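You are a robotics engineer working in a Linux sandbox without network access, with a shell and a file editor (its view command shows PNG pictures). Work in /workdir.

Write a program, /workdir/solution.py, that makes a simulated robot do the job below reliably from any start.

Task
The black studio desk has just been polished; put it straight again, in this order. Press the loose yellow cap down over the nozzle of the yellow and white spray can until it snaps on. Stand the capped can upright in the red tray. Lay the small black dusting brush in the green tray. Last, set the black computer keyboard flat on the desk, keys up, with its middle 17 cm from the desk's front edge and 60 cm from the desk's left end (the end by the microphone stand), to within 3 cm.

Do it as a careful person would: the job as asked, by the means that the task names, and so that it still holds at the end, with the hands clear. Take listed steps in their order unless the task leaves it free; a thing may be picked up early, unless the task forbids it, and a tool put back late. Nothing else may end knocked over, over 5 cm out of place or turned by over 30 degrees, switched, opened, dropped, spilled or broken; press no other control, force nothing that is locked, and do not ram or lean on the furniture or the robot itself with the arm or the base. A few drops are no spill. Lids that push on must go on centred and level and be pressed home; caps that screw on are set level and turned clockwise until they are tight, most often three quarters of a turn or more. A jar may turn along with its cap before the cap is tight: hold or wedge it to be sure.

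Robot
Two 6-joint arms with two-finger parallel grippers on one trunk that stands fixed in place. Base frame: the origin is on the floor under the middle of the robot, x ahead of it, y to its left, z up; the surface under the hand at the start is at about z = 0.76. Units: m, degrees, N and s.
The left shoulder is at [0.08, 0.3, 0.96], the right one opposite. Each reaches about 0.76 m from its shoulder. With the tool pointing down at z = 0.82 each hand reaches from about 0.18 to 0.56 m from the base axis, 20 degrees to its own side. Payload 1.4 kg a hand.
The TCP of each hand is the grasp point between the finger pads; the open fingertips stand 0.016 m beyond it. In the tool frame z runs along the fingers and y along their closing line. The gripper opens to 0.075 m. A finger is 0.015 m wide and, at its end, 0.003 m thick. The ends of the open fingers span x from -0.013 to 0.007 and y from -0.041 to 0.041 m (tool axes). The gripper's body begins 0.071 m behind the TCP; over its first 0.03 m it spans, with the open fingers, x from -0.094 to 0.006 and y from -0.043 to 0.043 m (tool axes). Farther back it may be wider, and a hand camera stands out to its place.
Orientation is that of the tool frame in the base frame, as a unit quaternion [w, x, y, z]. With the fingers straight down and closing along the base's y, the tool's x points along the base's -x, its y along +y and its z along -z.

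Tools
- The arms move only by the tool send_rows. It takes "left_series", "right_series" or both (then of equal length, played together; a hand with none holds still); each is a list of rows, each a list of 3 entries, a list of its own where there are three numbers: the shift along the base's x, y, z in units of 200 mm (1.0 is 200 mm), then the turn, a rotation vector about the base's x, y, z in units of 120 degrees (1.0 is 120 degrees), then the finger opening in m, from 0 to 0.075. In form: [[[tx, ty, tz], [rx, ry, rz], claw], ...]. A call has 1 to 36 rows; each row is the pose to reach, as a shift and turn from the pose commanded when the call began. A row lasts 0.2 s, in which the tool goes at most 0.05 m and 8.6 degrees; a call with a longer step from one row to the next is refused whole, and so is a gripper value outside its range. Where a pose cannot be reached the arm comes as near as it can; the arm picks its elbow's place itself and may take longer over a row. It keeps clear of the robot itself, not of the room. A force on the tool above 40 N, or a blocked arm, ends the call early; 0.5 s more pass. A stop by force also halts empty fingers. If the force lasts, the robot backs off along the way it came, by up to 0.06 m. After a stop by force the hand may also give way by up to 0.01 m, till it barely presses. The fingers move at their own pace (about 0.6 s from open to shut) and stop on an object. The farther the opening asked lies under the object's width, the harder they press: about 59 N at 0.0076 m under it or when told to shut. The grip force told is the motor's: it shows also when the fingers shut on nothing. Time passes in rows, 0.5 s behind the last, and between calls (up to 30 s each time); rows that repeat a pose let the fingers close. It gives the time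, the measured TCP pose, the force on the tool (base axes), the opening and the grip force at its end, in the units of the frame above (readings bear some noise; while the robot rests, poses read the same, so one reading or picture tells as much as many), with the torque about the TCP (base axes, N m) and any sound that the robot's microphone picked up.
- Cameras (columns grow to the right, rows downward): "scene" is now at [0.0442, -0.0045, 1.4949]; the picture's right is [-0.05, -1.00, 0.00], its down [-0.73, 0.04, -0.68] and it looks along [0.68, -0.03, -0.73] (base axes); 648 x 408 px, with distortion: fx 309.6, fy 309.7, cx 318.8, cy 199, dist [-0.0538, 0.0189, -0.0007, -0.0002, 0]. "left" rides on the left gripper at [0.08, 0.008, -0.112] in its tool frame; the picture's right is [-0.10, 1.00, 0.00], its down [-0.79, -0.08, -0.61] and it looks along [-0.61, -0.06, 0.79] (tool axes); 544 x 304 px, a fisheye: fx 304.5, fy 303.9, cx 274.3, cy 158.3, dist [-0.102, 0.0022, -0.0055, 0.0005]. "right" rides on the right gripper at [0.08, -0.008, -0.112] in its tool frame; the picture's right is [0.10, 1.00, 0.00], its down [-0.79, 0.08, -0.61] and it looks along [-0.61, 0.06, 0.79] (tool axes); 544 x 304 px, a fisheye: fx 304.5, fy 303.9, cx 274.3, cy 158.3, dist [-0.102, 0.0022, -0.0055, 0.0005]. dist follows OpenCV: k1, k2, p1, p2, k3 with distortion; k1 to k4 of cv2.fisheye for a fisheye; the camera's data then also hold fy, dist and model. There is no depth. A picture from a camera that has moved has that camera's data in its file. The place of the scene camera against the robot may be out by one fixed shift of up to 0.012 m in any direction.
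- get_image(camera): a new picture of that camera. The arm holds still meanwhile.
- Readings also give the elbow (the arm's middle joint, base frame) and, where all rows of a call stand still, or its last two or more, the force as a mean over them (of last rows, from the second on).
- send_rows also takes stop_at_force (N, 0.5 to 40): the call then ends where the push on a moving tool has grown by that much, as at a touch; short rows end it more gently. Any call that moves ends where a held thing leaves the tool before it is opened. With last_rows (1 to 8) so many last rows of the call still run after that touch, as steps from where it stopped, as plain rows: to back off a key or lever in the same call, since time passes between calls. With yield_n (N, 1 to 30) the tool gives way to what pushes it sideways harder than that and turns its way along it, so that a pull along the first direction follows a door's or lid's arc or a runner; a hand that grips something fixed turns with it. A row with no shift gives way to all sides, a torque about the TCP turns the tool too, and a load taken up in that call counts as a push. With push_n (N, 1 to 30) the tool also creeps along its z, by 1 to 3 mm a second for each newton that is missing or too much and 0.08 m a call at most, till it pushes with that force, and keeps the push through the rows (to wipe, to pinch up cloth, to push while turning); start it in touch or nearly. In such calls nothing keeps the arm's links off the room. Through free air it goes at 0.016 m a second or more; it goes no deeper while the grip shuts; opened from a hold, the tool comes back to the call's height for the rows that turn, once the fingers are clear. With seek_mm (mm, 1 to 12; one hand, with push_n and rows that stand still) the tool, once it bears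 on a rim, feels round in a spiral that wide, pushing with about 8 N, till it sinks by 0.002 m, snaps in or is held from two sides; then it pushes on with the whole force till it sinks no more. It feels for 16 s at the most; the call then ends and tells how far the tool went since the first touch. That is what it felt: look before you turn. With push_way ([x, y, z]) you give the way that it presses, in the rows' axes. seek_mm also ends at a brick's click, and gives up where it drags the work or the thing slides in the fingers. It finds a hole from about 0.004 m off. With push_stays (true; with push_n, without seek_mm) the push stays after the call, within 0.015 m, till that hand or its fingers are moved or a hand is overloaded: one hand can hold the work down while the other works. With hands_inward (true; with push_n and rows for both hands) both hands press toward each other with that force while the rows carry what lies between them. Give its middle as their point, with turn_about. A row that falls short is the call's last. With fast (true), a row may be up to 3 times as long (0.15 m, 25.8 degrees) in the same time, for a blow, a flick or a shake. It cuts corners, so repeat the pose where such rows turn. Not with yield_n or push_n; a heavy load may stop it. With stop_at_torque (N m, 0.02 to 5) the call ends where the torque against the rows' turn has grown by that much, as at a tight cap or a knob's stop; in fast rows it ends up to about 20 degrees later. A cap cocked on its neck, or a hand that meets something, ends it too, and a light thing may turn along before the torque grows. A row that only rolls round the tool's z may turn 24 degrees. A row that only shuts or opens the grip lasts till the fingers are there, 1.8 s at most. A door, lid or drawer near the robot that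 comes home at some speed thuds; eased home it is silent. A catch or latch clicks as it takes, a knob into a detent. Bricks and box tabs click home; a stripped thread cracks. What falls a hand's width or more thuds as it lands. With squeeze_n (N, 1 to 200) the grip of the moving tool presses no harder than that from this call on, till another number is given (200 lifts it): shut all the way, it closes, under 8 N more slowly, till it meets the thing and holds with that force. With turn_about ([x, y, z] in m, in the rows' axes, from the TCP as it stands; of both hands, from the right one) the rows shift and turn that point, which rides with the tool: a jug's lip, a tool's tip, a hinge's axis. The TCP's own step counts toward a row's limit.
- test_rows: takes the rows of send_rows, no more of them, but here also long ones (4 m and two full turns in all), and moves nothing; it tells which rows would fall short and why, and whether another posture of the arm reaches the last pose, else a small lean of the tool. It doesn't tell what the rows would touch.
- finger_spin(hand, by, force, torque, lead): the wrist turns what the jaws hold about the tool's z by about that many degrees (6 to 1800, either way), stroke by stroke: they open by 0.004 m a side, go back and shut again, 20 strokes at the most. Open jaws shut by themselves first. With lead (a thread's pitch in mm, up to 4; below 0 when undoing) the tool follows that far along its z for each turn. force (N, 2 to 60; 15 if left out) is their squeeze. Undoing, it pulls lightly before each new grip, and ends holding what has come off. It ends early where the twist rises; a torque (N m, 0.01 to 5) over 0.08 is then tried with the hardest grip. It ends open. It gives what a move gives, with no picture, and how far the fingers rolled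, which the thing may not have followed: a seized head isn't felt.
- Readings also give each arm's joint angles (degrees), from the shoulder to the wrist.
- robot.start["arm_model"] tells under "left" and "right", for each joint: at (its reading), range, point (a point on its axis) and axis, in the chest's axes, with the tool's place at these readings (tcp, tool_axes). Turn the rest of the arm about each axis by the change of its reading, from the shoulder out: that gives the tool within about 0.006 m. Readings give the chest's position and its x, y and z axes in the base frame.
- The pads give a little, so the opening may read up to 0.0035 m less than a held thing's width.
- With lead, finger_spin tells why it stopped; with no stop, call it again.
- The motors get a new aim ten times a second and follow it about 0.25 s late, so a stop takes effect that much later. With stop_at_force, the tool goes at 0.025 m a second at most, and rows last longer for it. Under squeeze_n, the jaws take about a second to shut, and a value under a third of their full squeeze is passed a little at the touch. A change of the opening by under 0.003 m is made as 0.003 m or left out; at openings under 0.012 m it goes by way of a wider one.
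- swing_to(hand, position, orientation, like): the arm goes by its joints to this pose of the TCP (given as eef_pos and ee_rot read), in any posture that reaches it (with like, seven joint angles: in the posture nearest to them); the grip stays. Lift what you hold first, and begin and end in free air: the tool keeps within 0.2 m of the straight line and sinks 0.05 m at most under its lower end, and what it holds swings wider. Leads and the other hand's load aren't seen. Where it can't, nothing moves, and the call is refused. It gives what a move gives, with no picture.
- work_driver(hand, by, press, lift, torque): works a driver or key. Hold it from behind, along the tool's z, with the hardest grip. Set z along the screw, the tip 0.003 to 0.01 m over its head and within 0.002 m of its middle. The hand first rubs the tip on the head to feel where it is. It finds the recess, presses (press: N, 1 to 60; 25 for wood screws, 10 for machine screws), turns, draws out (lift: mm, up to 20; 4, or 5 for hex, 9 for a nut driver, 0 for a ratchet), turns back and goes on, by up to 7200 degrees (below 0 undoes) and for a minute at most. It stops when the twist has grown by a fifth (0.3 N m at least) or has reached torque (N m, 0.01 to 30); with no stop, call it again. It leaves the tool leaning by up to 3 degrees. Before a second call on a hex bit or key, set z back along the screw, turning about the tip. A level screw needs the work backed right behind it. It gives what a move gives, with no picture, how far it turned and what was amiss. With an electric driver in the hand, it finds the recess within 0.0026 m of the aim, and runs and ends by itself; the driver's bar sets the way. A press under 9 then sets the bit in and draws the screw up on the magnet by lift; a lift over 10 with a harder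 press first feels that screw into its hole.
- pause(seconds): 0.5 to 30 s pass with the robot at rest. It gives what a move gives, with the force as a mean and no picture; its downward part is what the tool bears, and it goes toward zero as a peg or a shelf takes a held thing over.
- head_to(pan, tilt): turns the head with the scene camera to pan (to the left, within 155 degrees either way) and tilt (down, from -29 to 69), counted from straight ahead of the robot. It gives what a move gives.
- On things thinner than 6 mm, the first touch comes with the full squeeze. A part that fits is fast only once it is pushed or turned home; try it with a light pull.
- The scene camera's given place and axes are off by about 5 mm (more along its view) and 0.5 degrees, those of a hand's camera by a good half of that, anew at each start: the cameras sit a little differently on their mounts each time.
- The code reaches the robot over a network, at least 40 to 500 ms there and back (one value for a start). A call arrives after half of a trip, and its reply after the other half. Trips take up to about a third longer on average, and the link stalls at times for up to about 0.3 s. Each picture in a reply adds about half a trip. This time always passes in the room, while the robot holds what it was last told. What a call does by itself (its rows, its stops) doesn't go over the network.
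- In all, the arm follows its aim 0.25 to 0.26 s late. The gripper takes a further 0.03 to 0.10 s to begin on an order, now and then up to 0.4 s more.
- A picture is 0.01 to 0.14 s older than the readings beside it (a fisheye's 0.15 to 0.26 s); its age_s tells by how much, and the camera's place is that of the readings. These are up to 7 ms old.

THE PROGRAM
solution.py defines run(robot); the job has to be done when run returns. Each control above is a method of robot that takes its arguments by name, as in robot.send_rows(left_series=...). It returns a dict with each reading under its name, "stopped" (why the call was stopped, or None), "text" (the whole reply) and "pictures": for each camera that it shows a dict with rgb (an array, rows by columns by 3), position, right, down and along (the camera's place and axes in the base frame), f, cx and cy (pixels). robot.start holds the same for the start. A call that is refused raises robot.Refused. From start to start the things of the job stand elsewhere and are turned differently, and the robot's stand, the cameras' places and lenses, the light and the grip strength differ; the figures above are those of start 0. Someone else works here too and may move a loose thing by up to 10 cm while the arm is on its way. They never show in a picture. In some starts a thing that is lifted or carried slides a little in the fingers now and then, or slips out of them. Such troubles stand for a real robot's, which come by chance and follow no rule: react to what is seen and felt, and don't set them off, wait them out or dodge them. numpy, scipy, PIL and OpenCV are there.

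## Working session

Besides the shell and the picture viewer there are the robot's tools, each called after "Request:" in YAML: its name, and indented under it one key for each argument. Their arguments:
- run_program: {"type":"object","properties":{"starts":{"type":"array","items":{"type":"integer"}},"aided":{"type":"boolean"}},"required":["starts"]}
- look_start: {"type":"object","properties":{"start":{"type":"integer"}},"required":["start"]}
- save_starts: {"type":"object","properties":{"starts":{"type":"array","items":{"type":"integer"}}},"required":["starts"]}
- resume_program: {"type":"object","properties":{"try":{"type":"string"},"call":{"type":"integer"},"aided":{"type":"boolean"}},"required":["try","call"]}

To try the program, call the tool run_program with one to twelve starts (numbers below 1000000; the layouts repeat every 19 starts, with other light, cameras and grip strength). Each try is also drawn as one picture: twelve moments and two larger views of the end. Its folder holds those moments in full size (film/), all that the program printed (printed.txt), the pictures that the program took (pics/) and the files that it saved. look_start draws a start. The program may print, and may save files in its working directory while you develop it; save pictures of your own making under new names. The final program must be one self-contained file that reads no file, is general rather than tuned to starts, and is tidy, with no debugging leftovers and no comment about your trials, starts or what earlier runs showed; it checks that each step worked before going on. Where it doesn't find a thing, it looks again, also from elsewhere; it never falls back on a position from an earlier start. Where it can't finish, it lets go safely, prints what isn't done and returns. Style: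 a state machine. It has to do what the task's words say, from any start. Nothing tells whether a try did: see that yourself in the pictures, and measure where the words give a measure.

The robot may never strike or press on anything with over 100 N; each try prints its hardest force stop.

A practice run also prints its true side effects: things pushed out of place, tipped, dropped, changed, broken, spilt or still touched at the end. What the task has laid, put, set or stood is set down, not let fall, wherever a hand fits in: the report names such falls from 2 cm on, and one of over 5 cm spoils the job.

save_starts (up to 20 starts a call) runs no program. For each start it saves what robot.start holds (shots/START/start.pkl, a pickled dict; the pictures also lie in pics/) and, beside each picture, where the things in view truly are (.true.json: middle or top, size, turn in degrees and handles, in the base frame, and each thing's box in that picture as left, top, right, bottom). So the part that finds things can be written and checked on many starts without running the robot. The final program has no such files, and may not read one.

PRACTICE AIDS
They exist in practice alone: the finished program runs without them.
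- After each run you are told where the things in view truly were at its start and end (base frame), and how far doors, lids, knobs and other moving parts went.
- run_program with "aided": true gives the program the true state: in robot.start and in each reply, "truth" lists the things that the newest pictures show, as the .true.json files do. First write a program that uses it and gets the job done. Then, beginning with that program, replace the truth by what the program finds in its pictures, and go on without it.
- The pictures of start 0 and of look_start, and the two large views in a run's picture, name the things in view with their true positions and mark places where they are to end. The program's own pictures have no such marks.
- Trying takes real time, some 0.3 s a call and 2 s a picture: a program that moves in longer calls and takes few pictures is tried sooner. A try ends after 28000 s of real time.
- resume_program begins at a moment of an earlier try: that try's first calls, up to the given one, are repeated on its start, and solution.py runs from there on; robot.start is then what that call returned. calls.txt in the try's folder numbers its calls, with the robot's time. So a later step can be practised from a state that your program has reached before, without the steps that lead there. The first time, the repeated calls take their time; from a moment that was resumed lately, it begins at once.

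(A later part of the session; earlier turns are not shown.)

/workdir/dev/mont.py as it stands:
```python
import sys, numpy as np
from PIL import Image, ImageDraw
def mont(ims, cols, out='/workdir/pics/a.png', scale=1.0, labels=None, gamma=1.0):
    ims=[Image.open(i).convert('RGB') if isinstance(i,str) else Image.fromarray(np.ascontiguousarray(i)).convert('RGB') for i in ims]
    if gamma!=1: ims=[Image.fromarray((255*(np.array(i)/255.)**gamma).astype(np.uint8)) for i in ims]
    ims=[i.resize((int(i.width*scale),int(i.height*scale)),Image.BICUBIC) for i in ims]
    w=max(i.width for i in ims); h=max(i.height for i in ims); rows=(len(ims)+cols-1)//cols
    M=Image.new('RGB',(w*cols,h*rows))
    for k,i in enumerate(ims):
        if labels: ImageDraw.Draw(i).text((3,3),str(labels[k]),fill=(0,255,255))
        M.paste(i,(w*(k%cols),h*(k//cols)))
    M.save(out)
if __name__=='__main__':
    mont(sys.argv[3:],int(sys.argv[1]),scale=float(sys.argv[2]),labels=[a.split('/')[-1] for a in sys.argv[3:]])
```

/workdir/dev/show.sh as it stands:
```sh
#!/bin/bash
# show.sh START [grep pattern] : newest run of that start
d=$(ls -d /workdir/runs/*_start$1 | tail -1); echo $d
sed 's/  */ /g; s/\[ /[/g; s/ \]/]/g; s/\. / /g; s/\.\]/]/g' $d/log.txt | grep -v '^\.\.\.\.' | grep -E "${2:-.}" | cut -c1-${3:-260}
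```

```bash
cd /workdir/dev; sed -n 1,345p p8_job.py
```

```text
# ---------------------------------------------------------------- the job

KEYBOARD_GOAL = np.array([0.17, -0.60, 0.0])  # in the desk's frame
KEYBOARD_WITHIN = 0.018
TOWARD_TRAYS, TOWARD_CORNER = (-10, 55), (38, 52)  # the head's pan and tilt
SQUEEZE, PRESSING_SQUEEZE = 25, 45  # N
MOST_PRESS, MOST_PUSH = 38, 20  # N
PRESS_RADIUS = 0.45  # farther from its base than this, the arm gives way before it presses hard enough
BRUSH_OPENING = 0.048
TIP_HEIGHT = 0.005  # of the fingertips above the desk when they push
CAN_WEIGHT = 2.0  # N, roughly
SHAPES = {"can": Can(), "capped can": CappedCan(), "cap": Cap(), "brush": Brush(), "keyboard": Keyboard(),
          "red tray": Tray(0.092, 0.072, "red"), "green tray": Tray(0.112, 0.072, "green"), "desk": Desk()}

Stroke = collections.namedtuple("Stroke", "start way length slope")


class Hold:
    """What the right hand holds: its pose in the tool's frame, its width, and where it stood before."""

    def __init__(self, name, pose, width, taken_from):
        self.name, self.pose, self.width, self.taken_from = name, pose, width, taken_from
        self.setbacks = 0


class Job:
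    """A state machine: each state is a method that does one step, checks it and names the next.
    A step that fails leads by way of `back_off` to `survey`, which sees what is left to do."""

    def __init__(self, robot):
        self.link = Link(robot)
        self.right, self.left = Arm(self.link, "right"), Arm(self.link, "left")
        self.head = Head(self.link, (self.right, self.left))
        self.room = Room()
        self.hold = None
        self.press_radius, self.desk_felt = PRESS_RADIUS, False
        self.visits = collections.Counter()
        self.undone = ["cap not pressed on", "can not in the red tray", "brush not in the green tray",
                       "keyboard not in its place"]

    def run(self):
        state = "clear_view"
        while state != "end":
            self.visits[state] += 1
            if self.visits[state] > {"survey": 30, "back_off": 16}.get(state, 8):
                state = "give_up"
            try:
                state = getattr(self, state)()
            except Trouble as trouble:
                print(f"{state}: {trouble}")
                state = "end" if state == "give_up" else "back_off"
        print("Not done: " + "; ".join(self.undone) if self.undone else "The desk is put straight.")

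    # ------------------------------------------------------------ looking

    @property
    def held(self):
        return self.hold.name if self.hold else None

    def look(self):
        """Updates the room, the right hand's error and the pose of what it holds from new pictures."""
        arm, room = self.right, self.room
        scene, hand = views = self.head.view(TOWARD_TRAYS), arm.view()
        if self.held == "cap":
            room["cap"].shape = Cap(arm.width - 0.0003)
        if self.hold:
            room[self.held].pose = hand.pose @ self.hold.pose
        if not arm.usual_error:
            room.line_up(hand)
        room.refine(views, room.small, self.held, loose=0.0015 if arm.usual_error else 0.02)
        if arm.usual_error or sum(room[name].in_sight(hand) * room[name].support(hand) for name in room.small) > 0.4:
            arm.learn(hand)
            self.head.learn(scene)
        if self.hold and room.shows(self.held, views):
            self.hold.pose = hand.pose.inv() @ room[self.held].pose
        return views

    def see(self, *names):
        """Makes sure that these things, and what is held, are in place, and that no other has gone."""
        if self.hold and not self.holds():
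            raise Trouble(f"the {self.held} has slipped out")
        views = self.look()
        for name in self.room.small:
            if self.room.lacks(name, views) or (name in (self.held, *names) and not self.room.shows(name, views)):
                raise Trouble(f"the {name} is not where it should be")

    def find_desk(self):
        """Finds the desk's corner and the keyboard, and measures them in one picture."""
        room = self.room
        for direction in (TOWARD_CORNER, (48, 48), (28, 55)):
            view = self.head.view(direction)
            if not room.find("desk", SHAPES["desk"], [view], (0.32, 0.85), (0.17, 0.22), 4.0):
                continue
            middle = room["desk"].pose.apply([0.17, -0.55, 0])
            found = room.find("keyboard", SHAPES["keyboard"], [view], middle, (0.18, 0.3), 50.0)
            room.refine([view], ["desk", "keyboard"][:1 + found], loose=0.02)
            if found:
                return

    def tie_corner_view(self):
        """Fits the view of the desk's corner to the small things, whose places the hand has seen."""
        view = self.head.view(TOWARD_CORNER)
        self.room.line_up(view)
        self.room.refine([view], self.room.small, loose=0.0005)
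        self.head.learn(view)

    def find_things(self, views):
        """Searches for the small things that are not yet known; returns whether all are."""
        room = self.room
        area = room["desk"].pose.apply([0.18, -1.03, 0]), (0.165, 0.32)
        if "can" not in room:
            room.find("can", SHAPES["capped can"], views, *area)
            if "can" not in room or self.cap_likeness(views) < 0.8:
                room.find("can", SHAPES["can"], views, *area)
        wanted = ["red tray", "green tray", "brush"]
        for name in wanted if self.cap_is_on() else ["cap"] + wanted:
            if name not in room:
                room.find(name, SHAPES[name], views, *area)
        return all(name in room for name in wanted + ["can"]) and ("cap" in room or self.cap_is_on())

    def cap_likeness(self, views):
        top = self.room["can"].pose.p + Can.seat * UP
        return max(search(view, SHAPES["cap"], view.free, top, 0.009, []).merit for view in views)

    def cap_is_on(self):
        return "can" in self.room and isinstance(self.room["can"].shape, CappedCan)

    def spare_in(self, tray, name):
        """How far a thing keeps inside a tray's walls; negative if it is not inside."""
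        if tray not in self.room or name not in self.room:
            return -1.0
        tray, thing = self.room[tray], self.room[name]
        solid = thing.shape.solid
        return tray.shape.spare(tray.pose.local(thing.pose.apply(solid[solid[:, 2] < 0.01])))

    def keyboard_off(self):
        """The way from the keyboard's middle to its place."""
        return (self.room["desk"].pose.apply(KEYBOARD_GOAL) - self.room["keyboard"].pose.p) * [1, 1, 0]

    # ------------------------------------------------------------ planning and moving

    def clearance(self, arm, pose, ignore=(), opening=None, over_desk=True):
        """How far the hand, and what it holds, keep from other things at this pose."""
        points = hand_skin(max(arm.claw, round(arm.width, 2)) if opening is None else opening)
        if self.hold and arm is self.right:
            points, ignore = np.vstack([points, self.hold.pose.apply(self.room[self.held].shape.skin)]), (self.held, *ignore)
        points = pose.apply(points)
        return min(self.room.clearance(points, ignore), points[:, 2].min() - DESK_Z + 0.01 if over_desk else 1.0)

    def route(self, arm, goal, high=False, margin=0.02):
        """A way from the hand's aim to the goal that keeps clear of everything, or None."""
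        start, level_only = arm.aim, self.held and arm is self.right
        ends = [(pose.p, self.clearance(arm, pose)) for pose in (start, goal)]
        higher = max(start.p[2], goal.p[2])
        ways = [] if high else [(0, 0)] + [(higher + rise, drawn_in) for rise in (0, 0.03, 0.07) for drawn_in in (0, 0.09)]
        for z, drawn_in in ways + [(1.01, 0), (1.03, 0.1), (1.05, 0.3)]:
            a, b = (arm.raised(pose, z, drawn_in) if z else pose for pose in (start, goal))
            across = line(a, b, 0.03) if level_only else arm.sweep(a, b)
            if across is None:
                continue
            path = [pose for leg, far in ((line(start, a, 0.03), a is not start), (across, True), (line(b, goal, 0.03), b is not goal))
                    if far for pose in leg]
            if all(self.clearance(arm, pose) > min(margin, *(c + 0.2 * np.linalg.norm(pose.p - p) for p, c in ends)) - 0.002
                   and arm.slack(pose) > 0 for pose in path):
                return path
        return None

    def go_to_best(self, arm, options, what, high=False):
        """Options are (cost, poses). Travels to the first pose of the cheapest one that can be
        reached and followed, and returns that option."""
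        for option in sorted(options, key=lambda option: option[0])[:12]:
            path = self.route(arm, option[1][0], high)
            if path and arm.can_follow(path + option[1][1:]):
                arm.follow(path)
                return option
        raise Trouble(f"no clear way to {what}")

    def step_clear(self, arm):
        """A short step to where the hand has most room."""
        steps = [0.04 * unit(level(way) + rise * UP) for way in range(0, 360, 45) for rise in (0.2, 1.0)]
        steps = [step for step in steps if arm.slack(arm.aim.shifted(step)) > 0]
        if steps:
            arm.move(arm.aim.shifted(max(steps, key=lambda step: sum(
                self.clearance(arm, arm.aim.shifted(share * step)) / share for share in (0.25, 0.5, 1.0)))), 0.012)

    def park(self, arm):
        """Takes a hand over everything to its own side, out of the scene camera's way."""
        if arm is self.left:
            goals = [arm.polar(90, 0.26, 1.0)]
        elif self.hold:
            z = DESK_Z + 0.27 - self.room[self.held].shape.height
            goals = [self.carrying(arm.polar(bearing, radius, z).p, bearing)
                     for radius in (0.3, 0.36, 0.42) for bearing in (-30, -45, -60)]
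        else:
            goals = [arm.polar(-30, 0.3, 1.0)]
        for _ in range(4):
            if min(np.linalg.norm(goal.p - arm.pose.p) for goal in goals) < 0.03:
                return
            try:
                self.go_to_best(arm, [(0, [goal]) for goal in goals if arm.slack(goal) > 2], "the side", high=True)
            except Trouble:
                self.step_clear(arm)
        raise Trouble("no clear way to the side")

    def carrying(self, p, yaw):
        """The tool's pose that puts the held thing, level, at this place."""
        return Pose(p, about_z(yaw)) @ self.hold.pose.inv()

    def close_on(self, name, width):
        """Shuts the right hand on a thing, which then lies midway between the fingers."""
        arm = self.right
        arm.grip(0.0, 7, squeeze_n=SQUEEZE)
        if abs(arm.width - width) > 0.007:
            raise Trouble(f"the fingers did not shut on the {name}")
        thing, tool = self.room[name], arm.pose
        place = Pose(thing.pose.p, about_z(heading(np.cross(tool.R[:, 1], UP))))
        self.hold = Hold(name, tool.inv() @ place, arm.width, place)
        self.hold.pose.p[1] -= self.hold.pose.apply((thing.shape.height - 0.015) * UP)[1]

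    def holds(self):
        return self.hold is not None and abs(self.right.width - self.hold.width) < 0.008

    def set_down(self, place):
        """Lowers the held thing till the place bears it; returns how far above the place it stays."""
        arm, goal = self.right, self.carrying(place.p, place.yaw)
        arm.move(goal.shifted(0.002 * UP), 0.006, free=False)
        arm.move(goal.shifted(-0.002 * UP), 0.004, force=-3 * UP, free=False)
        return arm.pose.p[2] - goal.p[2]

    def release(self, opening=OPEN):
        """Opens the right hand and draws it off along its fingers."""
        arm = self.right
        if self.hold:
            rest = arm.pose @ self.hold.pose
            self.room[self.held].pose, self.hold = Pose(rest.p, about_z(rest.yaw)), None
        arm.move(arm.pose, force=(0, 0, 0), free=False)
        arm.grip(opening, 4)
        away = arm.aim @ Pose([0, 0, -0.06])
        arm.move(away if arm.slack(away) > 0 else arm.raised(arm.aim, arm.aim.p[2] + 0.05), 0.015)

    # ------------------------------------------------------------ states

    def clear_view(self):
        for arm in (self.right, self.left):
            arm.move(arm.polar(0, 0.3, 0.96))
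        return "survey"

    def survey(self):
        """With the arms aside, finds everything afresh and picks the first step that is left."""
        room, arm = self.room, self.right
        self.park(self.right)
        self.park(self.left)
        room.things = {self.held: Thing(room[self.held].shape, arm.pose @ self.hold.pose)} if self.hold else {}
        self.find_desk()
        view = self.head.view(TOWARD_TRAYS)
        complete = self.find_things([view])
        room.refine([view], [name for name in room.small if name != self.held], loose=0.02)
        if self.hold:
            return {"cap": "bring_cap", "can": "stand_can" if self.cap_is_on() else "put_down", "brush": "lay_brush"}[self.held]
        if arm.usual_error and TOWARD_CORNER not in self.head.errors:
            self.tie_corner_view()
            self.find_desk()
        for bearing in (28, 5, 48):
            if complete and arm.usual_error:
                break
            arm.grip(OPEN, 1)
            self.go_to_best(arm, [(0, [arm.polar(bearing, 0.28, 1.02, 12)])], "a look at the desk")
            complete = self.find_things(self.look())
        self.link.heard_snap = self.link.heard_snap and (self.cap_is_on() or "can" not in room)
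        steps = [("take_cap", "cap not pressed on", self.link.heard_snap),
                 ("take_can", "can not in the red tray", self.spare_in("red tray", "can") > -0.004),
                 ("take_brush", "brush not in the green tray", self.spare_in("green tray", "brush") > -0.005),
                 ("shift_keyboard", "keyboard not in its place",
                  "keyboard" in room and np.linalg.norm(self.keyboard_off()) < KEYBOARD_WITHIN)]
        self.undone = [text for _, text, done in steps if not done]
        return next((state for state, _, done in steps if not done), "finish")

    def round_grasps(self, name, height, pitches, later=()):
        """Ways to take a round thing at this height, at pitches that also reach the later places."""
        arm, point, options = self.right, self.room[name].pose.p + height * UP, []
        for pitch in pitches:
            slack = min([arm.slack(Pose(p, tool_axes(arm.bearing(p), pitch))) for p in later], default=20)
            for off in range(-70, 71, 10) if slack > 4 else ():
                grasp = Pose(point, tool_axes(arm.bearing(point) + off, pitch))
                poses = [grasp @ Pose([0, 0, -back]) for back in (0.065, 0.03, 0.0)] + [grasp.shifted(0.045 * UP)]
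                room = min(self.clearance(arm, pose, (name,), OPEN) for pose in poses)
                if room > 0.004 and min(arm.slack(pose) for pose in poses[::2]) > 4:
                    options.append((pitch + 0.15 * abs(off) + 2 * max(8 - slack, 0) + 1500 * max(0.025 - room, 0), poses))
        return options

    def grasps_by_cap(self, name):
        later = [self.room["red tray"].pose.p + 0.245 * UP, self.room["can"].pose.p + 0.245 * UP]
        return self.round_grasps(name, self.room[name].shape.height - 0.022, range(20, 51, 5), later)

    def approach(self, name, poses):
        """From the first of the poses, brings the open hand to the third, following the thing as
        the hand's camera shows it. Returns False if it is not about where it was planned for."""
        arm, planned = self.right, self.room[name].pose
        for pose in poses[1:3]:
            self.see(name)
            now = self.room[name].pose
            turned = 0.0 if self.room[name].shape.is_round else wrap(now.yaw - planned.yaw, 180)
            if np.linalg.norm(now.p - planned.p) > 0.015 or abs(turned) > 10:
                return False
            goal = Pose(now.p, about_z(turned)) @ pose.shifted(-planned.p)
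            aside = goal @ Pose([0, 0, goal.local(arm.aim.p)[2]])
            if np.linalg.norm(aside.p - arm.pose.p) > 0.004:
                arm.move(aside)
            arm.settle(goal, 0.0025, 0.012)
        self.see(name)
        return np.linalg.norm(self.room[name].pose.p - now.p) < 0.006

    def take(self, name, grasps, opening, width):
        """Grips a thing by the best of the grasps. Returns False if it has been moved meanwhile."""
        arm = self.right
        arm.grip(opening, 2)
        _, poses = self.go_to_best(arm, grasps, f"the {name}")
        if not self.approach(name, poses):
            arm.move(poses[0])
            return False
        self.close_on(name, width)
        return True

    def lift(self, height):
        self.right.move(self.right.aim.shifted(height * UP), 0.012)
        self.see()

    def hindrance(self, spot, margin=0.0):
        """By how far a can on this spot is too far out for pressing, or in the way to the cap."""
        arm, cap = self.right, self.room["cap"].pose.p
        toward = level(arm.bearing(cap))
        aside = np.linalg.norm(spot - cap - np.clip((spot - cap) @ toward, -0.2, 0) * toward)
        radius = np.hypot(*(spot - arm.base)[:2])
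        return max(radius + margin - self.press_radius, 0) + max(0.1 + margin / 2 - aside, 0) + 0.15 * max(0.31 + margin - radius, 0)

    def fetch_can(self):
        """Takes the bare can by its body, to stand it where the cap can be pressed on."""
        if not self.take("can", self.round_grasps("can", 0.142, (40, 45, 50, 55, 60)), OPEN, 2 * Can.radius):
            return "survey"
        self.lift(0.025)
        return "put_down"

    def take_cap(self):
```

```bash
cd /workdir/dev; sed -n 346,660p p8_job.py; cat x_log.py x_dbg.py x_tmp.py rp.py ed.py t41.py
```

```text
        room, on_can = self.room, self.cap_is_on()
        if on_can:
            place = room["can"].pose
            room.things.update(can=Thing(SHAPES["can"], place), cap=Thing(SHAPES["cap"], place.shifted(Can.seat * UP)))
        elif self.hindrance(room["can"].pose.p) > 0 and self.visits["fetch_can"] < 4:
            return "fetch_can"
        if not self.take("cap", self.grasps_by_cap("cap"), OPEN, 2 * Cap.radius):
            return "survey"
        if on_can:
            return "seat_cap"
        self.lift(0.04)
        return "bring_cap"

    def over_can(self, height, yaw):
        return self.carrying(self.room["can"].pose.p + height * UP, yaw)

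    def bring_cap(self):
        """Brings the cap over the can and down over its nozzle."""
        arm, room, hover = self.right, self.room, Can.height + 0.014
        planned, options = room["can"].pose.p, []
        if np.hypot(*(planned - arm.base)[:2]) > self.press_radius + 0.03 and self.visits["fetch_can"] < 4:
            return "put_down"
        for off in range(-30, 31, 10):
            yaw = arm.bearing(planned) + off
            poses = [self.over_can(height, yaw) for height in (hover, Can.seat)]
            poses.insert(0, poses[0].shifted(-0.06 * level(yaw)))
            if min(arm.slack(pose) for pose in poses) > 0 and min(self.clearance(arm, pose, ("can",)) for pose in poses) > 0.008:
                options.append((abs(off), poses, yaw))
        *_, yaw = self.go_to_best(arm, options, "the can")
        self.see("can")
        arm.settle(self.over_can(hover, yaw), 0.003)
        self.see("can")
        arm.settle(self.over_can(Can.seat + 0.016, yaw), 0.002, 0.008)
        return "seat_cap"

    def seat_cap(self):
        """Sets the cap, centred and level, on the can's shoulder."""
        arm, room = self.right, self.room
        yaw = (arm.pose @ self.hold.pose).yaw
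        for _ in range(4):
            self.see("can")
            miss = room["cap"].pose.p - room["can"].pose.p - Can.seat * UP
            if self.link.heard_snap or (np.hypot(*miss[:2]) < 0.003 and miss[2] < 0.005 and room["cap"].pose.tilt < 4):
                return "press_cap"
            if np.hypot(*miss[:2]) > 0.012:
                raise Trouble("the can is not under the cap")
            if miss[2] < 0.01:
                arm.move(arm.pose.shifted(0.012 * UP), 0.006, force=(0, 0, 0))
                self.see("can")
            arm.settle(self.over_can(Can.seat + 0.01, yaw), 0.0012)
            arm.move(self.over_can(Can.seat, yaw), 0.005, force=-2 * UP, free=False)
        raise Trouble("the cap does not sit squarely on the can")

    def press_cap(self):
        """Presses straight down, harder step by step, till the cap is heard to snap."""
        arm, room = self.right, self.room
        arm.grip(0.0, 3, squeeze_n=PRESSING_SQUEEZE)
        rest, drift = Pose(arm.pose.p, arm.aim.R), arm.drift
        with contextlib.suppress(Trouble):
            for force in range(4, MOST_PRESS + 1, 2):
                arm.move(rest, force=-force * UP, free=False)
                if self.link.heard_snap or np.hypot(*arm.missed[:2]) > 0.009 or arm.missed[2] > 0.014:
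                    break
                arm.bear_on(-UP)
            pressed, leaning = arm.force, arm.drift - drift
            for share in (0.6, 0.3, 0.0):
                arm.drift = drift + share * leaning
                arm.move(rest.shifted(-0.002 * UP), force=share * pressed, free=False)
        arm.drift = drift
        if not self.link.heard_snap:
            self.press_radius = max(self.press_radius - 0.04, 0.37)
            arm.grip(0.0, 3, squeeze_n=SQUEEZE)
            arm.move(arm.pose.shifted(0.02 * UP), 0.006)
            self.see("can")
            arm.move(self.over_can(Can.height + 0.014, (arm.pose @ self.hold.pose).yaw), 0.01)
            return "bring_cap"
        self.see("can")
        place = Pose(room["can"].pose.p, about_z(room.things.pop("cap").pose.yaw))
        room.things["can"] = Thing(SHAPES["capped can"], place)
        self.hold = Hold("can", arm.pose.inv() @ place, arm.width, place)
        return "lift_can"

    def take_can(self):
        return "lift_can" if self.take("can", self.grasps_by_cap("can"), OPEN, 2 * Cap.radius) else "survey"

    def lift_can(self):
        """Lifts the can by its cap, which proves the cap fast."""
        arm, place = self.right, self.hold.taken_from
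        arm.settle(self.carrying(place.p + 0.014 * UP, place.yaw), 0.004, 0.004, force=CAN_WEIGHT * UP)
        self.see()
        if self.room["can"].pose.p[2] < DESK_Z + 0.005:
            self.link.heard_snap = False
            self.set_down(place.shifted(self.room["can"].pose.p - place.p))
            self.release()
            return "survey"
        arm.move(self.carrying(place.p + 0.045 * UP, place.yaw), 0.012)
        return "stand_can"

    def stand_can(self):
        bearing = self.right.bearing(self.room["red tray"].pose.p)
        return self.put_in("red tray", [bearing + off for off in (15, 25, 5, 35, -5, -15)], OPEN)

    def put_in(self, tray, yaws, opening):
        """Carries the held thing over a tray, centres it there by sight, and sets it down."""
        arm, room, name = self.right, self.room, self.held
        planned, options = room[tray].pose, []
        for cost, yaw in enumerate(yaws):
            poses = [self.carrying(planned.p + height * UP, yaw) for height in (0.045, Tray.floor)]
            if min(arm.slack(pose) for pose in poses) > 0 and min(self.clearance(arm, pose, (tray,)) for pose in poses) > 0.004:
                options.append((cost, poses, yaw - planned.yaw))
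        *_, turned = self.go_to_best(arm, options, f"the {tray}")

        def place(height, along):
            yaw = planned.yaw + wrap(room[tray].pose.yaw - planned.yaw, 180) + turned
            return Pose(room[tray].pose.p + height * UP + along * level(yaw), about_z(yaw))

        for along in (0.0, -0.005, 0.005):
            for _ in range(4):
                self.see(tray)
                goal = place(Tray.height + 0.007, along)
                if np.linalg.norm((room[name].pose.p - goal.p) * [1, 1, 0.3]) < 0.0025 and room[name].pose.tilt < 3:
                    break
                arm.settle(self.carrying(goal.p, goal.yaw), 0.002)
            goal = place(0.018, along)
            arm.settle(self.carrying(goal.p, goal.yaw), 0.002, 0.006)
            if self.set_down(place(Tray.floor, along)) < 0.005:
                self.release(opening)
                return "survey"
            arm.move(arm.pose.shifted(0.022 * UP), 0.008, force=(0, 0, 0))
        raise Trouble(f"the {name} does not go down into the {tray}")

    def brush_grasps(self):
        arm, brush, tray = self.right, self.room["brush"].pose, self.room["green tray"].pose
        options = []
        for pitch in (0, 10, 20, 30, 40):
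            if arm.slack(Pose(tray.p + 0.08 * UP, tool_axes(wrap(tray.yaw, 180), pitch))) < 3:
                continue
            for yaw, roll, along in itertools.product((brush.yaw, brush.yaw + 180), (0, -12, 12), (0, -0.015)):
                grasp = Pose(brush.p + (Brush.height - 0.007) * UP + along * level(yaw),
                             turn(np.radians(roll) * level(yaw)) @ tool_axes(yaw, pitch))
                poses = [grasp @ Pose(back) for back in ([0.025, 0, -0.055], [0, 0, -0.03], [0, 0, 0])] + [grasp.shifted(0.05 * UP)]
                room = min(self.clearance(arm, pose, ("brush",), BRUSH_OPENING) for pose in poses)
                if room > 0.004 and min(arm.slack(pose) for pose in poses[::2]) > 4:
                    options.append((0.4 * abs(pitch - 28) + abs(roll) - 400 * along + 1500 * max(0.022 - room, 0)
                                    + 0.05 * abs(wrap(yaw - arm.bearing(brush.p))), poses))
        return options

    def take_brush(self):
        if not self.take("brush", self.brush_grasps(), BRUSH_OPENING, Brush.width):
            return "survey"
        self.lift(0.045)
        return "lay_brush"

    def lay_brush(self):
        return self.put_in("green tray", [wrap(self.room["green tray"].pose.yaw, 180)], BRUSH_OPENING)

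    def strokes(self, side, length):
        """Ways for the shut left fingertips to push the keyboard along `side` of its own frame."""
        arm, keyboard = self.left, self.room["keyboard"]
        way, across = keyboard.pose.R @ side, keyboard.pose.R @ np.cross(UP, side)
        half, breadth = abs(keyboard.shape.high @ side), abs(keyboard.shape.high @ np.cross(UP, side))
        askew = np.radians(wrap(keyboard.pose.yaw - self.room["desk"].pose.yaw, 180))
        points, options, aims = hand_skin(0.0), [], []
        for facing, back, lean in itertools.product(range(0, 360, 30), (25, 15, 6, -4, -14), range(-40, 41, 10)):
            axes = turn(np.radians(lean) * way) @ turn(-np.radians(back) * across) @ tool_axes(heading(way) + facing)
            ahead, height = points @ axes.T @ way, points @ axes[2]
            tip, ahead = height.min(), ahead
            height = height - tip
            front = ahead[height < 0.004].max()
            overhang = np.degrees(np.arctan2(ahead - front, height)[(height > 0.004) & (height < 0.04)].max())
            if overhang < 22 and (points @ axes[2])[points[:, 2] < -0.06].min() - tip > 0.035:
                aims.append((max(overhang + 5, 0) + 0.1 * abs(lean) + 0.1 * abs(back), axes, front, tip, overhang))
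        for offset in np.array([0, -0.15, 0.15, -0.35, 0.35, -0.65, 0.65]) * breadth:
            rate = -offset / (0.04 + half ** 2 + offset ** 2)
            run = length if abs(askew + rate * length) < 0.2 or not offset else max(np.sign(rate) * 0.2 - askew, 0, key=abs) / rate
            for cost, axes, front, tip, overhang in sorted(aims, key=lambda aim: aim[0]) if run > 0.3 * length else ():
                start = Pose(keyboard.pose.p - (half + front + 0.022) * way + offset * across + (TIP_HEIGHT - tip) * UP, axes)
                poses = [start.shifted(0.06 * UP), start, start.shifted((run + 0.045) * way)]
                if all(arm.slack(pose) > 4 for pose in poses) and min(self.clearance(arm, p, ("keyboard",), 0.0) for p in poses) > 0.008:
                    options.append((cost + 2 * abs(np.degrees(askew + rate * run)) + 20 * (1 - run / length), poses,
                                    Stroke(start, way, run, 0.25 if overhang > 3 else 0.08)))
                    if sum(abs((option[2].start.p - start.p) @ across) < 0.004 for option in options) >= 3:
                        break
        return options

    def reach_keyboard(self, side, length):
        """Brings the left fingertips down beside the keyboard; returns the stroke, or None if
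        the keyboard is no longer where it was."""
        arm, room = self.left, self.room
        planned = room["keyboard"].pose
        *_, stroke = self.go_to_best(arm, self.strokes(side, length), "the keyboard")
        arm.settle(stroke.start.shifted(0.045 * UP), 0.004)
        view = self.head.view(TOWARD_CORNER)
        room.find("keyboard", SHAPES["keyboard"], [view], planned.p, 0.12, 50.0)
        room.refine([view], ["keyboard"], loose=0.02)
        if np.linalg.norm(room["keyboard"].pose.apply(Keyboard.length / 2 * side) - planned.apply(Keyboard.length / 2 * side)) > 0.01:
            return None
        if not self.desk_felt and room["desk"].pose.local(stroke.start.p)[0] > 0.02:
            self.feel_desk(stroke.start.shifted(-TIP_HEIGHT * UP))
        return stroke

    def feel_desk(self, touching):
        """Lowers the left fingertips in small steps till the desk stops them, which they should at
        this pose, and corrects the hand's height by what is found."""
        arm, heights = self.left, []
        arm.settle(touching.shifted(0.016 * UP), 0.003, 0.012)
        for depth in np.arange(-0.013, 0.017, 0.003):
            arm.move(touching.shifted(-depth * UP), free=False)
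            heights.append(arm.pose.p[2] - touching.p[2])
            if len(heights) > 3 and heights[-3] - heights[-1] < 0.0025:
                arm.error = arm.reading.inv() @ arm.pose.shifted(-heights[-2] * UP)
                arm.aim, self.desk_felt = arm.pose, True
                return
        raise Trouble("the fingertips did not come down on the desk")

    def shift_keyboard(self):
        """One straight push, along the keyboard's length or across it."""
        arm = self.left
        off = self.keyboard_off() @ self.room["keyboard"].pose.R
        axis = 0 if abs(off[1]) < 0.011 or (off[0] < -0.011 and self.visits["shift_keyboard"] % 2) else 1
        side = np.sign(off[axis]) * np.eye(3)[axis]
        arm.grip(0.0, 3, squeeze_n=20)
        stroke = self.reach_keyboard(side, abs(off[axis]))
        if stroke is None:
            return "survey"
        arm.settle(stroke.start, 0.0015, 0.012)
        self.push(stroke)
        return "survey"

    def push(self, stroke):
        arm, (start, way, length, slope) = self.left, stroke
        pushing, drift = unit(way - slope * UP), arm.drift
        force, touched, gone = 0.0, None, 0.0
        try:
            for _ in range(45):
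                gone = (arm.pose.p - start.p) @ way
                left = length - (gone - touched) if touched is not None else 1.0
                if left < 0.004:
                    return
                if force > MOST_PUSH or arm.missed[2] < -0.0045 or (touched is None and gone > 0.045):
                    raise Trouble("the fingertips do not push the keyboard as they should")
                arm.move(start.shifted((gone + min(0.014, 0.004 + 0.6 * left)) * way), 0.007, force=force * pushing, free=False)
                force = max(force + 0.7 * arm.bear_on(pushing), 0.0)
                if touched is None and force > 2.2:
                    touched = (arm.pose.p - start.p) @ way
        finally:
            arm.drift, arm.force, arm.aim = drift, np.zeros(3), start.shifted(gone * way)
            back = arm.aim.shifted(-0.018 * way + 0.004 * UP)
            arm.follow(line(arm.aim, back, 0.012) + line(back, back.shifted(0.05 * UP)))

    def back_off(self):
        """Brings the right hand clear of what it was at, with what it still holds."""
        arm = self.right
        if self.held == "cap" and self.link.heard_snap:
            self.release()
        if self.holds():
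            self.hold.setbacks += 1
            arm.move(arm.raised(arm.pose, min(arm.pose.p[2] + 0.04, 1.02)), 0.012, force=np.maximum(arm.force, 0))
            return "survey" if self.hold.setbacks < 3 else "put_down" if self.hold.setbacks < 6 else "give_up"
        if self.hold or arm.claw < 0.04:
            self.room.things.pop(self.held, None)
            self.hold = None
            self.release()
        return "survey"

    def free_spots(self):
        """Places on the desk for the held thing, as options. A bare can goes where it is best capped."""
        arm, room, options = self.right, self.room, []
        here = (arm.pose @ self.hold.pose).p
        for spot in room["desk"].pose.apply(lattice(np.arange(0.06, 0.25, 0.02), np.arange(-1.16, -0.8, 0.02), 0)):
            poses = [self.carrying(spot + height * UP, arm.bearing(spot)) for height in (0.025, 0.0)]
            clear = self.clearance(arm, poses[1], opening=OPEN, over_desk=False)
            if clear > 0.012:
                cost = np.hypot(*(spot - here)[:2]) + 5 * max(0.035 - clear, 0)
                if self.held == "can" and "cap" in room:
                    cost += 10 * self.hindrance(spot, 0.03)
                options.append((cost, poses, Pose(spot, about_z(arm.bearing(spot)))))
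        return options

    def put_down(self):
        """Sets the held thing down on a free spot of the desk."""
        arm = self.right
        *_, place = self.go_to_best(arm, self.free_spots(), "a free spot")
        if self.hold.setbacks < 3:
            self.see()
        arm.settle(self.carrying(place.p + 0.014 * UP, place.yaw), 0.004, 0.008)
        if self.set_down(place) > 0.008:
            raise Trouble(f"the {self.held} does not come down on the desk")
        self.release()
        return "survey"

    def finish(self):
        self.park(self.right)
        return "end"

    def give_up(self):
        """Lets go of what is held, on a free spot or else right below, and clears the hands away."""
        if self.holds():
            with contextlib.suppress(Trouble):
                self.put_down()
        if self.holds():
            below = self.right.pose @ self.hold.pose
            self.set_down(on_desk(*below.p[:2], below.yaw))
            self.release()
        self.park(self.right)
        self.park(self.left)
        return "end"


def run(robot):
    Job(robot).run()


import pickle as _pk, builtins as _bi, traceback as _tb
np.set_printoptions(precision=4, suppress=True, linewidth=200)
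_out=open('log.txt','w')
def dbg(*a): _bi.print(*a,file=_out,flush=True)
def print(*a): _bi.print(*a); dbg('!!',*a)
def pr(d): return np.r_[d[:3]*1000,np.degrees(d[3:])].round(1)
LOG=[]
_call=Link.call
def _logged(self,control,**kw):
    if not LOG: LOG.append(('start',self.robot.start))
    r=_call(self,control,**kw); LOG.append((control,r))
    if 'heard' in r['text'] or r.get('stopped'): dbg('   **',len(LOG)-1,r.get('stopped') or '',[l for l in r['text'].split('\n') if 'heard' in l])
    return r
Link.call=_logged
_follow=Arm.follow
def _f(self,poses,force=None,free=True):
    try: return _follow(self,poses,force,free)
    finally:
        r=LOG[-1][1]
        extra=[l for l in r['text'].split('\n') if not l.startswith(('left_','right_','chest','head','time_s','stop')) and 'joints allow' not in l and 'heard' not in l]
        dbg(' ',len(LOG)-1,self.side[0],(self.pose.p*1000).round().astype(int),'miss',pr(self.missed),*(['F',self.force.round(1)] if self.force.any() else []),*(['ft',self.read('ft_force'),'lag',pr(np.r_[np.linalg.norm(self.command.minus(self.reading)[:3]),0,0,np.linalg.norm(self.command.minus(self.reading)[3:])])[[0,3]]] if np.linalg.norm(self.force)>3.5 else []),'w%.1f'%(self.width*1000),*extra)
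Arm.follow=_f
def save(): _pk.dump(LOG,open('log.pkl','wb'))
_look=Job.look
STATE=[]
def _dump(self,views,tag):
    STATE.append((len(LOG)-1,tag,[(v.pose.p,v.pose.R) for v in views],{n:(type(t.shape).__name__,t.pose.p,t.pose.R) for n,t in self.room.things.items()}))
def _lk(self):
    views=_look(self); room=self.room; out=''
    for n in room.small:
        t=room[n]
        if max(t.in_sight(v) for v in views)<0.1 and n!=self.held: continue
        out+=f" {n[:3]}{'' if room.shows(n,views) else '!' if room.lacks(n,views) else '?'} {(t.pose.p*1000).round().astype(int)} {t.support(views[0]):.1f}/{t.support(views[1]):.1f}"+(f" tilt {t.pose.tilt:.1f}" if n==self.held else '')
    dbg('   L',len(LOG)-1,'err',pr(self.right.error.minus(Pose())),out,'inhand '+str((self.hold.pose.p*1000).round(1)) if self.held else '')
    _dump(self,views,'look'); return views
Job.look=_lk
def _wrap(name):
    f=getattr(Job,name)
    def g(self):
        dbg('==',name,len(LOG),'t',self.link.readings['time_s']); r=f(self)
        if name=='survey':
            dbg('   S',{n:(*(t.pose.p[:2]*1000).round().astype(int).tolist(),round(t.pose.yaw)) for n,t in self.room.things.items()},'off',self.keyboard_off()[:2] if 'keyboard' in self.room else None,'spare %.4f %.4f'%(self.spare_in('red tray','can'),self.spare_in('green tray','brush')))
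        return r
    setattr(Job,name,g)
for _n in 'survey fetch_can take_cap bring_cap seat_cap press_cap take_can lift_can stand_can take_brush lay_brush shift_keyboard back_off put_down finish give_up'.split(): _wrap(_n)
def run(robot):
    try: Job(robot).run()
    except Exception:
        dbg(_tb.format_exc()); raise
    finally:
        save(); _pk.dump(STATE,open('state.pkl','wb'))
_sh=Room.shows
Room.shows=lambda self,n,v: True if n=='brush' else _sh(self,n,v)
# usage: rp.py RUN idx idx ... : draws the scene and hand views of the looks that end at these log indices
from lib import *
run=sys.argv[1]; d=glob.glob(f'/workdir/runs/{run}*')[0]
V,L=load_views(d+'/log.pkl'); S=pickle.load(open(d+'/state.pkl','rb'))
SH={'Can':Can(),'CappedCan':CappedCan(),'Cap':Cap(),'Brush':Brush(),'Keyboard':Keyboard(),'Desk':Desk()}
def things_of(st):
    return {n:Thing(SH[k] if k!='Tray' else Tray(0.092,0.072,'red') if n[0]=='r' else Tray(0.112,0.072,'green'),Pose(p,R)) for n,(k,p,R) in st[3].items()}
def views_of(st):
    i=st[0]; idx=[k for k in V if not isinstance(k,tuple) and k<=i][-len(st[2]):]
    vs=[V[k] for k in idx]
    for v,(p,R) in zip(vs,st[2]):
        v.pose=Pose(p,R); mask_robot(v,L)
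    return vs
if __name__=='__main__':
    ims=[]
    for a in sys.argv[2:]:
        only=a[-1] if a[-1] in 'sh' else None
        st=[s for s in S if s[0]==int(a.rstrip('sh'))][0]; T=things_of(st); vs=views_of(st)
        for v in vs:
            if only and (only=='s')!=(v.name=='scene'): continue
            th=[t for n,t in T.items() if n not in ('desk','keyboard')]
            if v.name=='scene':
                c=v.project(T['desk'].pose.apply([0.2,-1.0,0.06])); 
                x0=int(np.clip(c[0]-136,0,648-272)); y0=int(np.clip(c[1]-76,0,408-152))
                ims.append(draw(v,th,S=3,crop=(x0,y0,x0+272,y0+152),mask=True))
            else: ims.append(draw(v,th,S=1.5,mask=True))
    n=len(ims); cols=2 if n>1 else 1
    h=max(i.shape[0] for i in ims); w=max(i.shape[1] for i in ims)
    out=np.zeros((h*((n+cols-1)//cols),w*cols,3),np.uint8)
    for k,i in enumerate(ims): out[k//cols*h:k//cols*h+i.shape[0],k%cols*w:k%cols*w+i.shape[1]]=i
    cv2.imwrite('/workdir/pics/a.png',out[...,::-1])
def sub(f,a,b):
    s=open(f).read(); assert s.count(a)>=1,(f,a); open(f,'w').write(s.replace(a,b,1))
def rep(f,a,b,new):
    s=open(f).read(); i=s.index(a); j=s.index(b,i); open(f,'w').write(s[:i]+new+s[j:])
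from lib import *
exec(open('p7_arm.py').read()); exec(open('p8_job.py').read())
class R: pass
def job_of(s):
    r=R(); r.start=pickle.load(open(f'/workdir/shots/{s}/start.pkl','rb')); j=Job(r)
    T=json.load(open(glob.glob(f'/workdir/shots/{s}/pics/*scene*.true.json')[0]))['things']; t=true_things(T)
    c=t['corner']; t.setdefault('cap',on_desk(c.p[0]+.1,c.p[1]-.905))
    for k,n in dict(corner='desk',red='red tray',green='green tray',can='can',cap='cap',brush='brush',keyboard='keyboard').items():
        p=t[k]
        if k=='keyboard': p=Pose(p.p,about_z(p.yaw+90))
        j.room.things[n]=Thing(SHAPES[n],p)
    return j
if __name__=='__main__':
  for s in range(19):
    j=job_of(s); j.room.things.pop('cap'); j.room.things['can']=Thing(SHAPES['capped can'],j.room['red tray'].pose)
    o=j.brush_grasps(); b=j.room['brush'].pose
    best={}
    for c,p in o:
        pitch=round(np.degrees(np.arccos(-p[2].R[2,2])),-1); best[pitch]=min(best.get(pitch,999),round(c-0.4*abs(pitch-10)))
    print(s,b.p[:2],round(wrap(b.yaw-j.right.bearing(b.p),180)),best)
```

```bash
cd /workdir/dev; cat lib.py; ls ../runs | tail -30; ./show.sh 4 'L .*bru|==|S ' 200 | sed -n 1,60p
```

```text
import pickle, json, glob, os, sys
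for f in ('p1_geom.py','p2_vision.py','p3_shapes.py','p4_find.py','p5_body.py','p6_room.py'):
    f=os.path.join('/workdir/dev',f)
    if os.path.exists(f): exec(compile(open(f).read(),f,'exec'))
from mont import mont
np.set_printoptions(precision=4, suppress=True, linewidth=200)
def tool_of(r,h):
    w,x,y,z=r[h+'_ee_rot']; return Pose(r[h+'_eef_pos'],Rotation.from_quat([x,y,z,w]).as_matrix())
def load_views(path):
    L=pickle.load(open(path,'rb')); out={}; last=None
    for i,(t,r) in enumerate(L):
        if 'left_eef_pos' in r: last=r
        for c,p in (r.get('pictures') or {}).items():
            v=View(p,Pose() if c=='scene' else tool_of(L[0][1],c).inv()@lens_pose(L[0][1]['pictures'][c])); v.name=c; v.reading=last; v.tag=t; v.truth=r.get('truth')
            out[(i,c) if i==0 else i]=v
    return out,L
def draw(view,things,S=2,crop=None,gamma=.7,mask=False):
    im=cv2.resize((255*(view.rgb/255)**gamma).astype(np.uint8),None,fx=S,fy=S,interpolation=cv2.INTER_CUBIC)
    if mask:
        cs,_=cv2.findContours(cv2.resize((view.free<.5).astype(np.uint8),None,fx=S,fy=S,interpolation=cv2.INTER_NEAREST),cv2.RETR_LIST,cv2.CHAIN_APPROX_NONE)
        cv2.drawContours(im,cs,-1,(255,0,255),1)
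    for th in things:
        m=sight_mask(view,th,things)
        for e in th.shape.edges(th.pose.local(view.lens.p)):
            if not len(e.points): continue
            w,px,n,off,st,vis=match_edge(view,th.pose,e,m,2)
            for p,o,s,v in zip(px,off,st,vis):
                col=(90,90,255) if not v else (0,255,255) if s>0 and abs(o)<1.25 else (255,0,0)
                q=((p+.5)*S-.5)
                if np.abs(q).max()<1e4: cv2.circle(im,tuple(int(a) for a in (q*16).round()),14,col,-1,cv2.LINE_AA,4)
    if crop: im=im[int(crop[1]*S):int(crop[3]*S),int(crop[0]*S):int(crop[2]*S)]
    return im
def pr(d): return np.r_[d[:3]*1000,np.degrees(d[3:])].round(1)
def mask_hand(v):
    for s in finger_solids(v.reading[v.name+'_grip_width'])+[PALM]:
        v.paint_hull(v.free,v.pose.apply(s),0,5)
def tr(T,n):
    c=[t for t in T if t['name']==n and 'centre' in t]
    return c[0] if c else None
def true_things(T):
    out={}
    d=tr(T,'studio desk')
    if d:
        fx,ly=d['centre'][0]-.41,d['centre'][1]+1.4275
        out['corner']=on_desk(fx,ly); out['red']=on_desk(fx+.23,ly-1.035,-90); out['green']=on_desk(fx+.18,ly-1.155,0)
    for k,n in dict(can='furniture polish can',brush='dusting brush',keyboard='computer keyboard',cap='lid').items():
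        t=tr(T,n)
        if t: out[k]=on_desk(*t['centre'][:2],t.get('yaw',0))
    return out
def mask_robot(v,L):
    st=L[0][1]
    if v.name!='scene': return mask_hand(v)
    for s in ('left','right'):
        K=Kinematics(st['arm_model'][s],np.array(st['chest position']))
        for x in [tool_of(v.reading,s).apply(x) for x in hand_solids(v.reading[s+'_grip_width'])]+link_solids(K.forward(np.array(v.reading[s+'_joint angles'])[K.keep])[1]):
            v.paint_hull(v.free,x,0,3)
007_start13
007_start16
007_start17
007_start2
007_start3
007_start4
007_start5
007_start6
007_start7
008_start6
009_start6
010_start0
011_start0
012_start0
013_start1
013_start2
013_start3
013_start4
014_start0
015_start0
016_start0
017_start3
018_start3
018_start4
018_start5
018_start6
019_start5
020_start0
020_start3
020_start5
/workdir/runs/018_start4
== survey 3 t 3.3
 L 15 err [-2.1 3.7 -4.4 -0.7 -1.8 0.9] can [475 -113 760] 1.0/1.0 cap [351 -98 760] 1.0/1.0 red [481 -228 760] 1.0/0.8 gre [431 -346 760] 1.0/1.0 bru [296 -256 760] 0.9/0.0 
 S {'desk': (243, 812, 0), 'keyboard': (384, 322, -1), 'can': (475, -113, 165), 'cap': (351, -98, 158), 'red tray': (481, -228, -90), 'green tray': (431, -346, 0), 'brush': (296, -256, -51)} off [0.02
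== take_cap 16 t 20.6
== fetch_can 16 t 20.6
 L 20 err [-1.5 4.1 -6.8 -0.6 -1.3 0.8] can [475 -113 760] 1.0/1.0 cap [352 -98 760] 1.0/0.0 red? [481 -228 760] 1.0/0.0 gre [431 -347 760] 1.0/0.0 bru [295 -256 760] 0.9/0.0 
 L 24 err [-0.9 2.3 -7.3 -0.5 -1.5 0.8] can [475 -113 760] 1.0/1.0 cap [352 -98 760] 1.0/0.0 red [481 -228 760] 1.0/0.0 gre? [431 -347 760] 1.0/0.0 bru [296 -256 760] 0.9/0.0 
 L 27 err [-0.4 1.7 -7.4 -0.5 -1.5 0.8] can [475 -112 760] 1.0/1.0 cap [352 -98 760] 1.0/0.0 red? [481 -229 760] 1.0/0.0 gre? [431 -347 760] 1.0/0.0 bru [296 -255 760] 0.9/0.0 
 L 31 err [0.2 2.7 -6.9 -0.7 -1.4 0.9] can [463 -117 770] 1.0/1.0 tilt 3.1 cap [352 -98 760] 1.0/0.0 red [481 -229 760] 0.9/0.0 gre? [431 -347 760] 1.0/0.0 bru [296 -255 760] 0.9/0.0 inhand [91.7 0.4 
== put_down 32 t 37.0
 L 35 err [-0.5 2.7 -7 -0.8 -2.1 1.1] can [385 -225 791] 1.0/1.0 tilt 1.0 cap [352 -98 760] 1.0/1.0 red [482 -228 760] 1.0/0.8 gre [431 -346 760] 0.0/0.9 bru [295 -255 760] 0.9/0.0 inhand [93 0.4 107.
== survey 42 t 50.4
 S {'can': (381, -229, 138), 'cap': (352, -98, 159), 'red tray': (484, -228, -89), 'green tray': (432, -345, 0), 'brush': (296, -255, -49), 'desk': (250, 804, 0), 'keyboard': (392, 314, -1)} off [0.02
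== take_cap 51 t 63.7
 L 56 err [-0.9 2.5 -5.7 -0.2 -2.1 1.1] can [381 -229 760] 1.0/1.0 cap [352 -99 760] 1.0/1.0 red [484 -228 760] 0.0/0.9 bru [296 -255 760] 1.0/0.0 
 L 59 err [-0.7 2.6 -6.2 -0.1 -2.1 1.2] can [382 -229 760] 0.8/1.0 cap [352 -98 760] 1.0/1.0 red [484 -228 760] 0.0/1.0 bru [296 -255 760] 1.0/0.0 
 L 62 err [-0.5 1.3 -5.3 0.1 -2.2 1.3] can [382 -229 760] 1.0/1.0 cap [352 -98 760] 1.0/1.0 red [484 -228 760] 0.0/1.0 bru [296 -255 760] 1.0/0.0 
 L 66 err [-1 2 -6.6 -0.2 -1.8 1.6] can [382 -229 760] 0.8/1.0 cap [349 -98 791] 1.0/0.7 tilt 0.9 red [484 -228 760] 0.0/1.0 bru [296 -255 760] 1.0/0.0 inhand [12.5 0.2 30.9]
== bring_cap 67 t 83.7
 L 70 err [-0.6 2.4 -6.4 -1.1 -2.4 1.1] can [381 -228 760] 1.0/0.8 cap [326 -242 964] 1.0/1.0 tilt 1.4 red [483 -228 760] 0.9/1.0 gre [432 -346 760] 1.0/1.0 bru [296 -255 760] 1.0/0.0 inhand [12.7 0.2
 L 73 err [-0.5 1.7 -6 -1.1 -2.3 1.3] can [382 -229 760] 1.0/1.0 cap [380 -230 970] 1.0/1.0 tilt 0.4 red [483 -228 760] 1.0/1.0 gre [432 -345 760] 0.9/1.0 bru [296 -255 760] 1.0/0.0 inhand [12.7 0.1 3
== seat_cap 76 t 93.9
 L 77 err [-0.2 2.1 -6.2 -1 -2.3 1.3] can [382 -228 760] 1.0/1.0 cap [380 -228 940] 1.0/1.0 tilt 0.9 red [483 -228 760] 0.9/1.0 gre [432 -346 760] 1.0/1.0 bru [296 -255 760] 1.0/0.0 inhand [12.8 0.1 3
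 L 84 err [-0.2 3 -6.5 -1 -2.3 1.1] can [382 -228 760] 1.0/1.0 cap [380 -229 926] 0.9/1.0 tilt 1.5 red [483 -228 760] 0.9/1.0 gre [432 -346 760] 1.0/1.0 bru [296 -255 760] 1.0/0.0 inhand [13.1 0 37.8]
== press_cap 85 t 100.3
 L 97 err [-0.8 4 -3.7 -0.4 -2.4 1.3] can [381 -228 760] 1.0/1.0 cap [376 -230 924] 0.7/0.7 tilt 0.9 red [483 -228 760] 0.9/1.0 gre [432 -346 760] 1.0/0.9 bru [297 -255 760] 1.0/0.0 inhand [15.1 0.1 3
== lift_can 98 t 112.9
 L 100 err [-0.2 0.5 -7.1 -1.4 -2.3 1.3] can [383 -227 773] 1.0/1.0 tilt 1.9 red [483 -228 760] 0.9/1.0 gre [432 -346 760] 0.9/1.0 bru [297 -255 760] 1.0/0.0 inhand [58.9 -0.4 197]
== stand_can 102 t 117.5
 L 105 err [-0.6 0.9 -7.2 -0.8 -2.6 1.1] can [484 -226 809] 1.0/1.0 tilt 0.9 red [483 -229 760] 0.8/0.0 gre [432 -345 760] 0.9/0.0 bru [296 -255 760] 0.9/0.0 inhand [59.2 -0.3 197]
 L 108 err [-1.1 0.3 -7 -0.9 -2.5 1.1] can [484 -230 793] 1.0/0.9 tilt 0.3 red [483 -229 760] 0.8/1.0 gre [432 -345 760] 0.9/0.0 bru [296 -255 760] 1.0/0.0 inhand [59.7 -0.3 197]
== survey 116 t 131.7
 S {'desk': (250, 804, 0), 'keyboard': (392, 314, -1), 'can': (482, -231, 149), 'red tray': (482, -229, -89), 'green tray': (433, -345, 0), 'brush': (297, -256, -49)} off [0.0285 -0.1098] spare 0.0080
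== take_brush 122 t 139.9
 L 126 err [2.1 2 -2 -2 -0.6 1.8] can [482 -231 760] 1.0/1.0 red [482 -229 760] 1.0/1.0 gre [433 -345 760] 0.9/1.0 bru [297 -256 760] 0.0/0.6 
 L 131 err [0.5 2.6 -4.1 -2.1 -0.2 1.5] can [482 -232 760] 1.0/1.0 red [482 -229 760] 0.9/1.0 gre [433 -345 760] 0.7/0.9 bru [296 -256 760] 0.0/0.5 
 L 134 err [0.6 3 -2.4 -2.2 -0.9 1.6] can [482 -232 760] 1.0/1.0 red [482 -229 760] 0.8/1.0 gre [433 -345 760] 0.8/0.9 bru [296 -256 760] 0.0/0.5 
 L 138 err [-0.1 2.7 -2 -2.3 -0.4 1.5] can [481 -232 760] 0.9/1.0 red [483 -229 760] 1.0/1.0 gre? [433 -345 760] 0.0/0.3 bru [294 -257 803] 0.0/0.8 tilt 0.6 inhand [12.8 0.3 21.3]
== lay_brush 139 t 160.8
 L 142 err [-2.5 2.5 -7.8 -0.4 -1.6 1.7] can [481 -230 760] 1.0/0.9 red [483 -228 760] 1.0/0.8 gre [433 -347 760] 0.9/1.0 bru [434 -347 807] 1.0/0.8 tilt 1.4 inhand [15.9 1.1 26.8]
 L 146 err [-2.4 2.3 -8.5 -0.5 -1.7 1.4] can [480 -230 760] 1.0/0.9 red [484 -228 760] 0.9/1.0 gre [432 -348 760] 0.9/0.9 bru [432 -347 791] 0.9/0.8 tilt 0.3 inhand [15.7 1.1 27.5]
== survey 153 t 176.8
 S {'desk': (250, 804, 0), 'keyboard': (392, 314, -1), 'can': (482, -231, 149), 'red tray': (485, -228, -88), 'green tray': (432, -345, 0), 'brush': (436, -349, -2)} off [0.0284 -0.1098] spare 0.0056 
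== shift_keyboard 159 t 185.0
== survey 194 t 235.5
 S {'desk': (251, 805, 0), 'keyboard': (391, 204, 1), 'can': (482, -231, 149), 'red tray': (480, -228, -89), 'green tray': (432, -345, 0), 'brush': (436, -349, -2)} off [0.0296 0.0008] spare 0.0063 0.
== shift_keyboard 199 t 242.8
== survey 220 t 272.3
 S {'desk': (250, 805, 0), 'keyboard': (420, 205, -2), 'can': (482, -231, 149), 'red tray': (485, -228, -89), 'green tray': (432, -345, 0), 'brush': (436, -349, -2)} off [0.0002 -0.0004] spare 0.0053 
== finish 225 t 280.4
```

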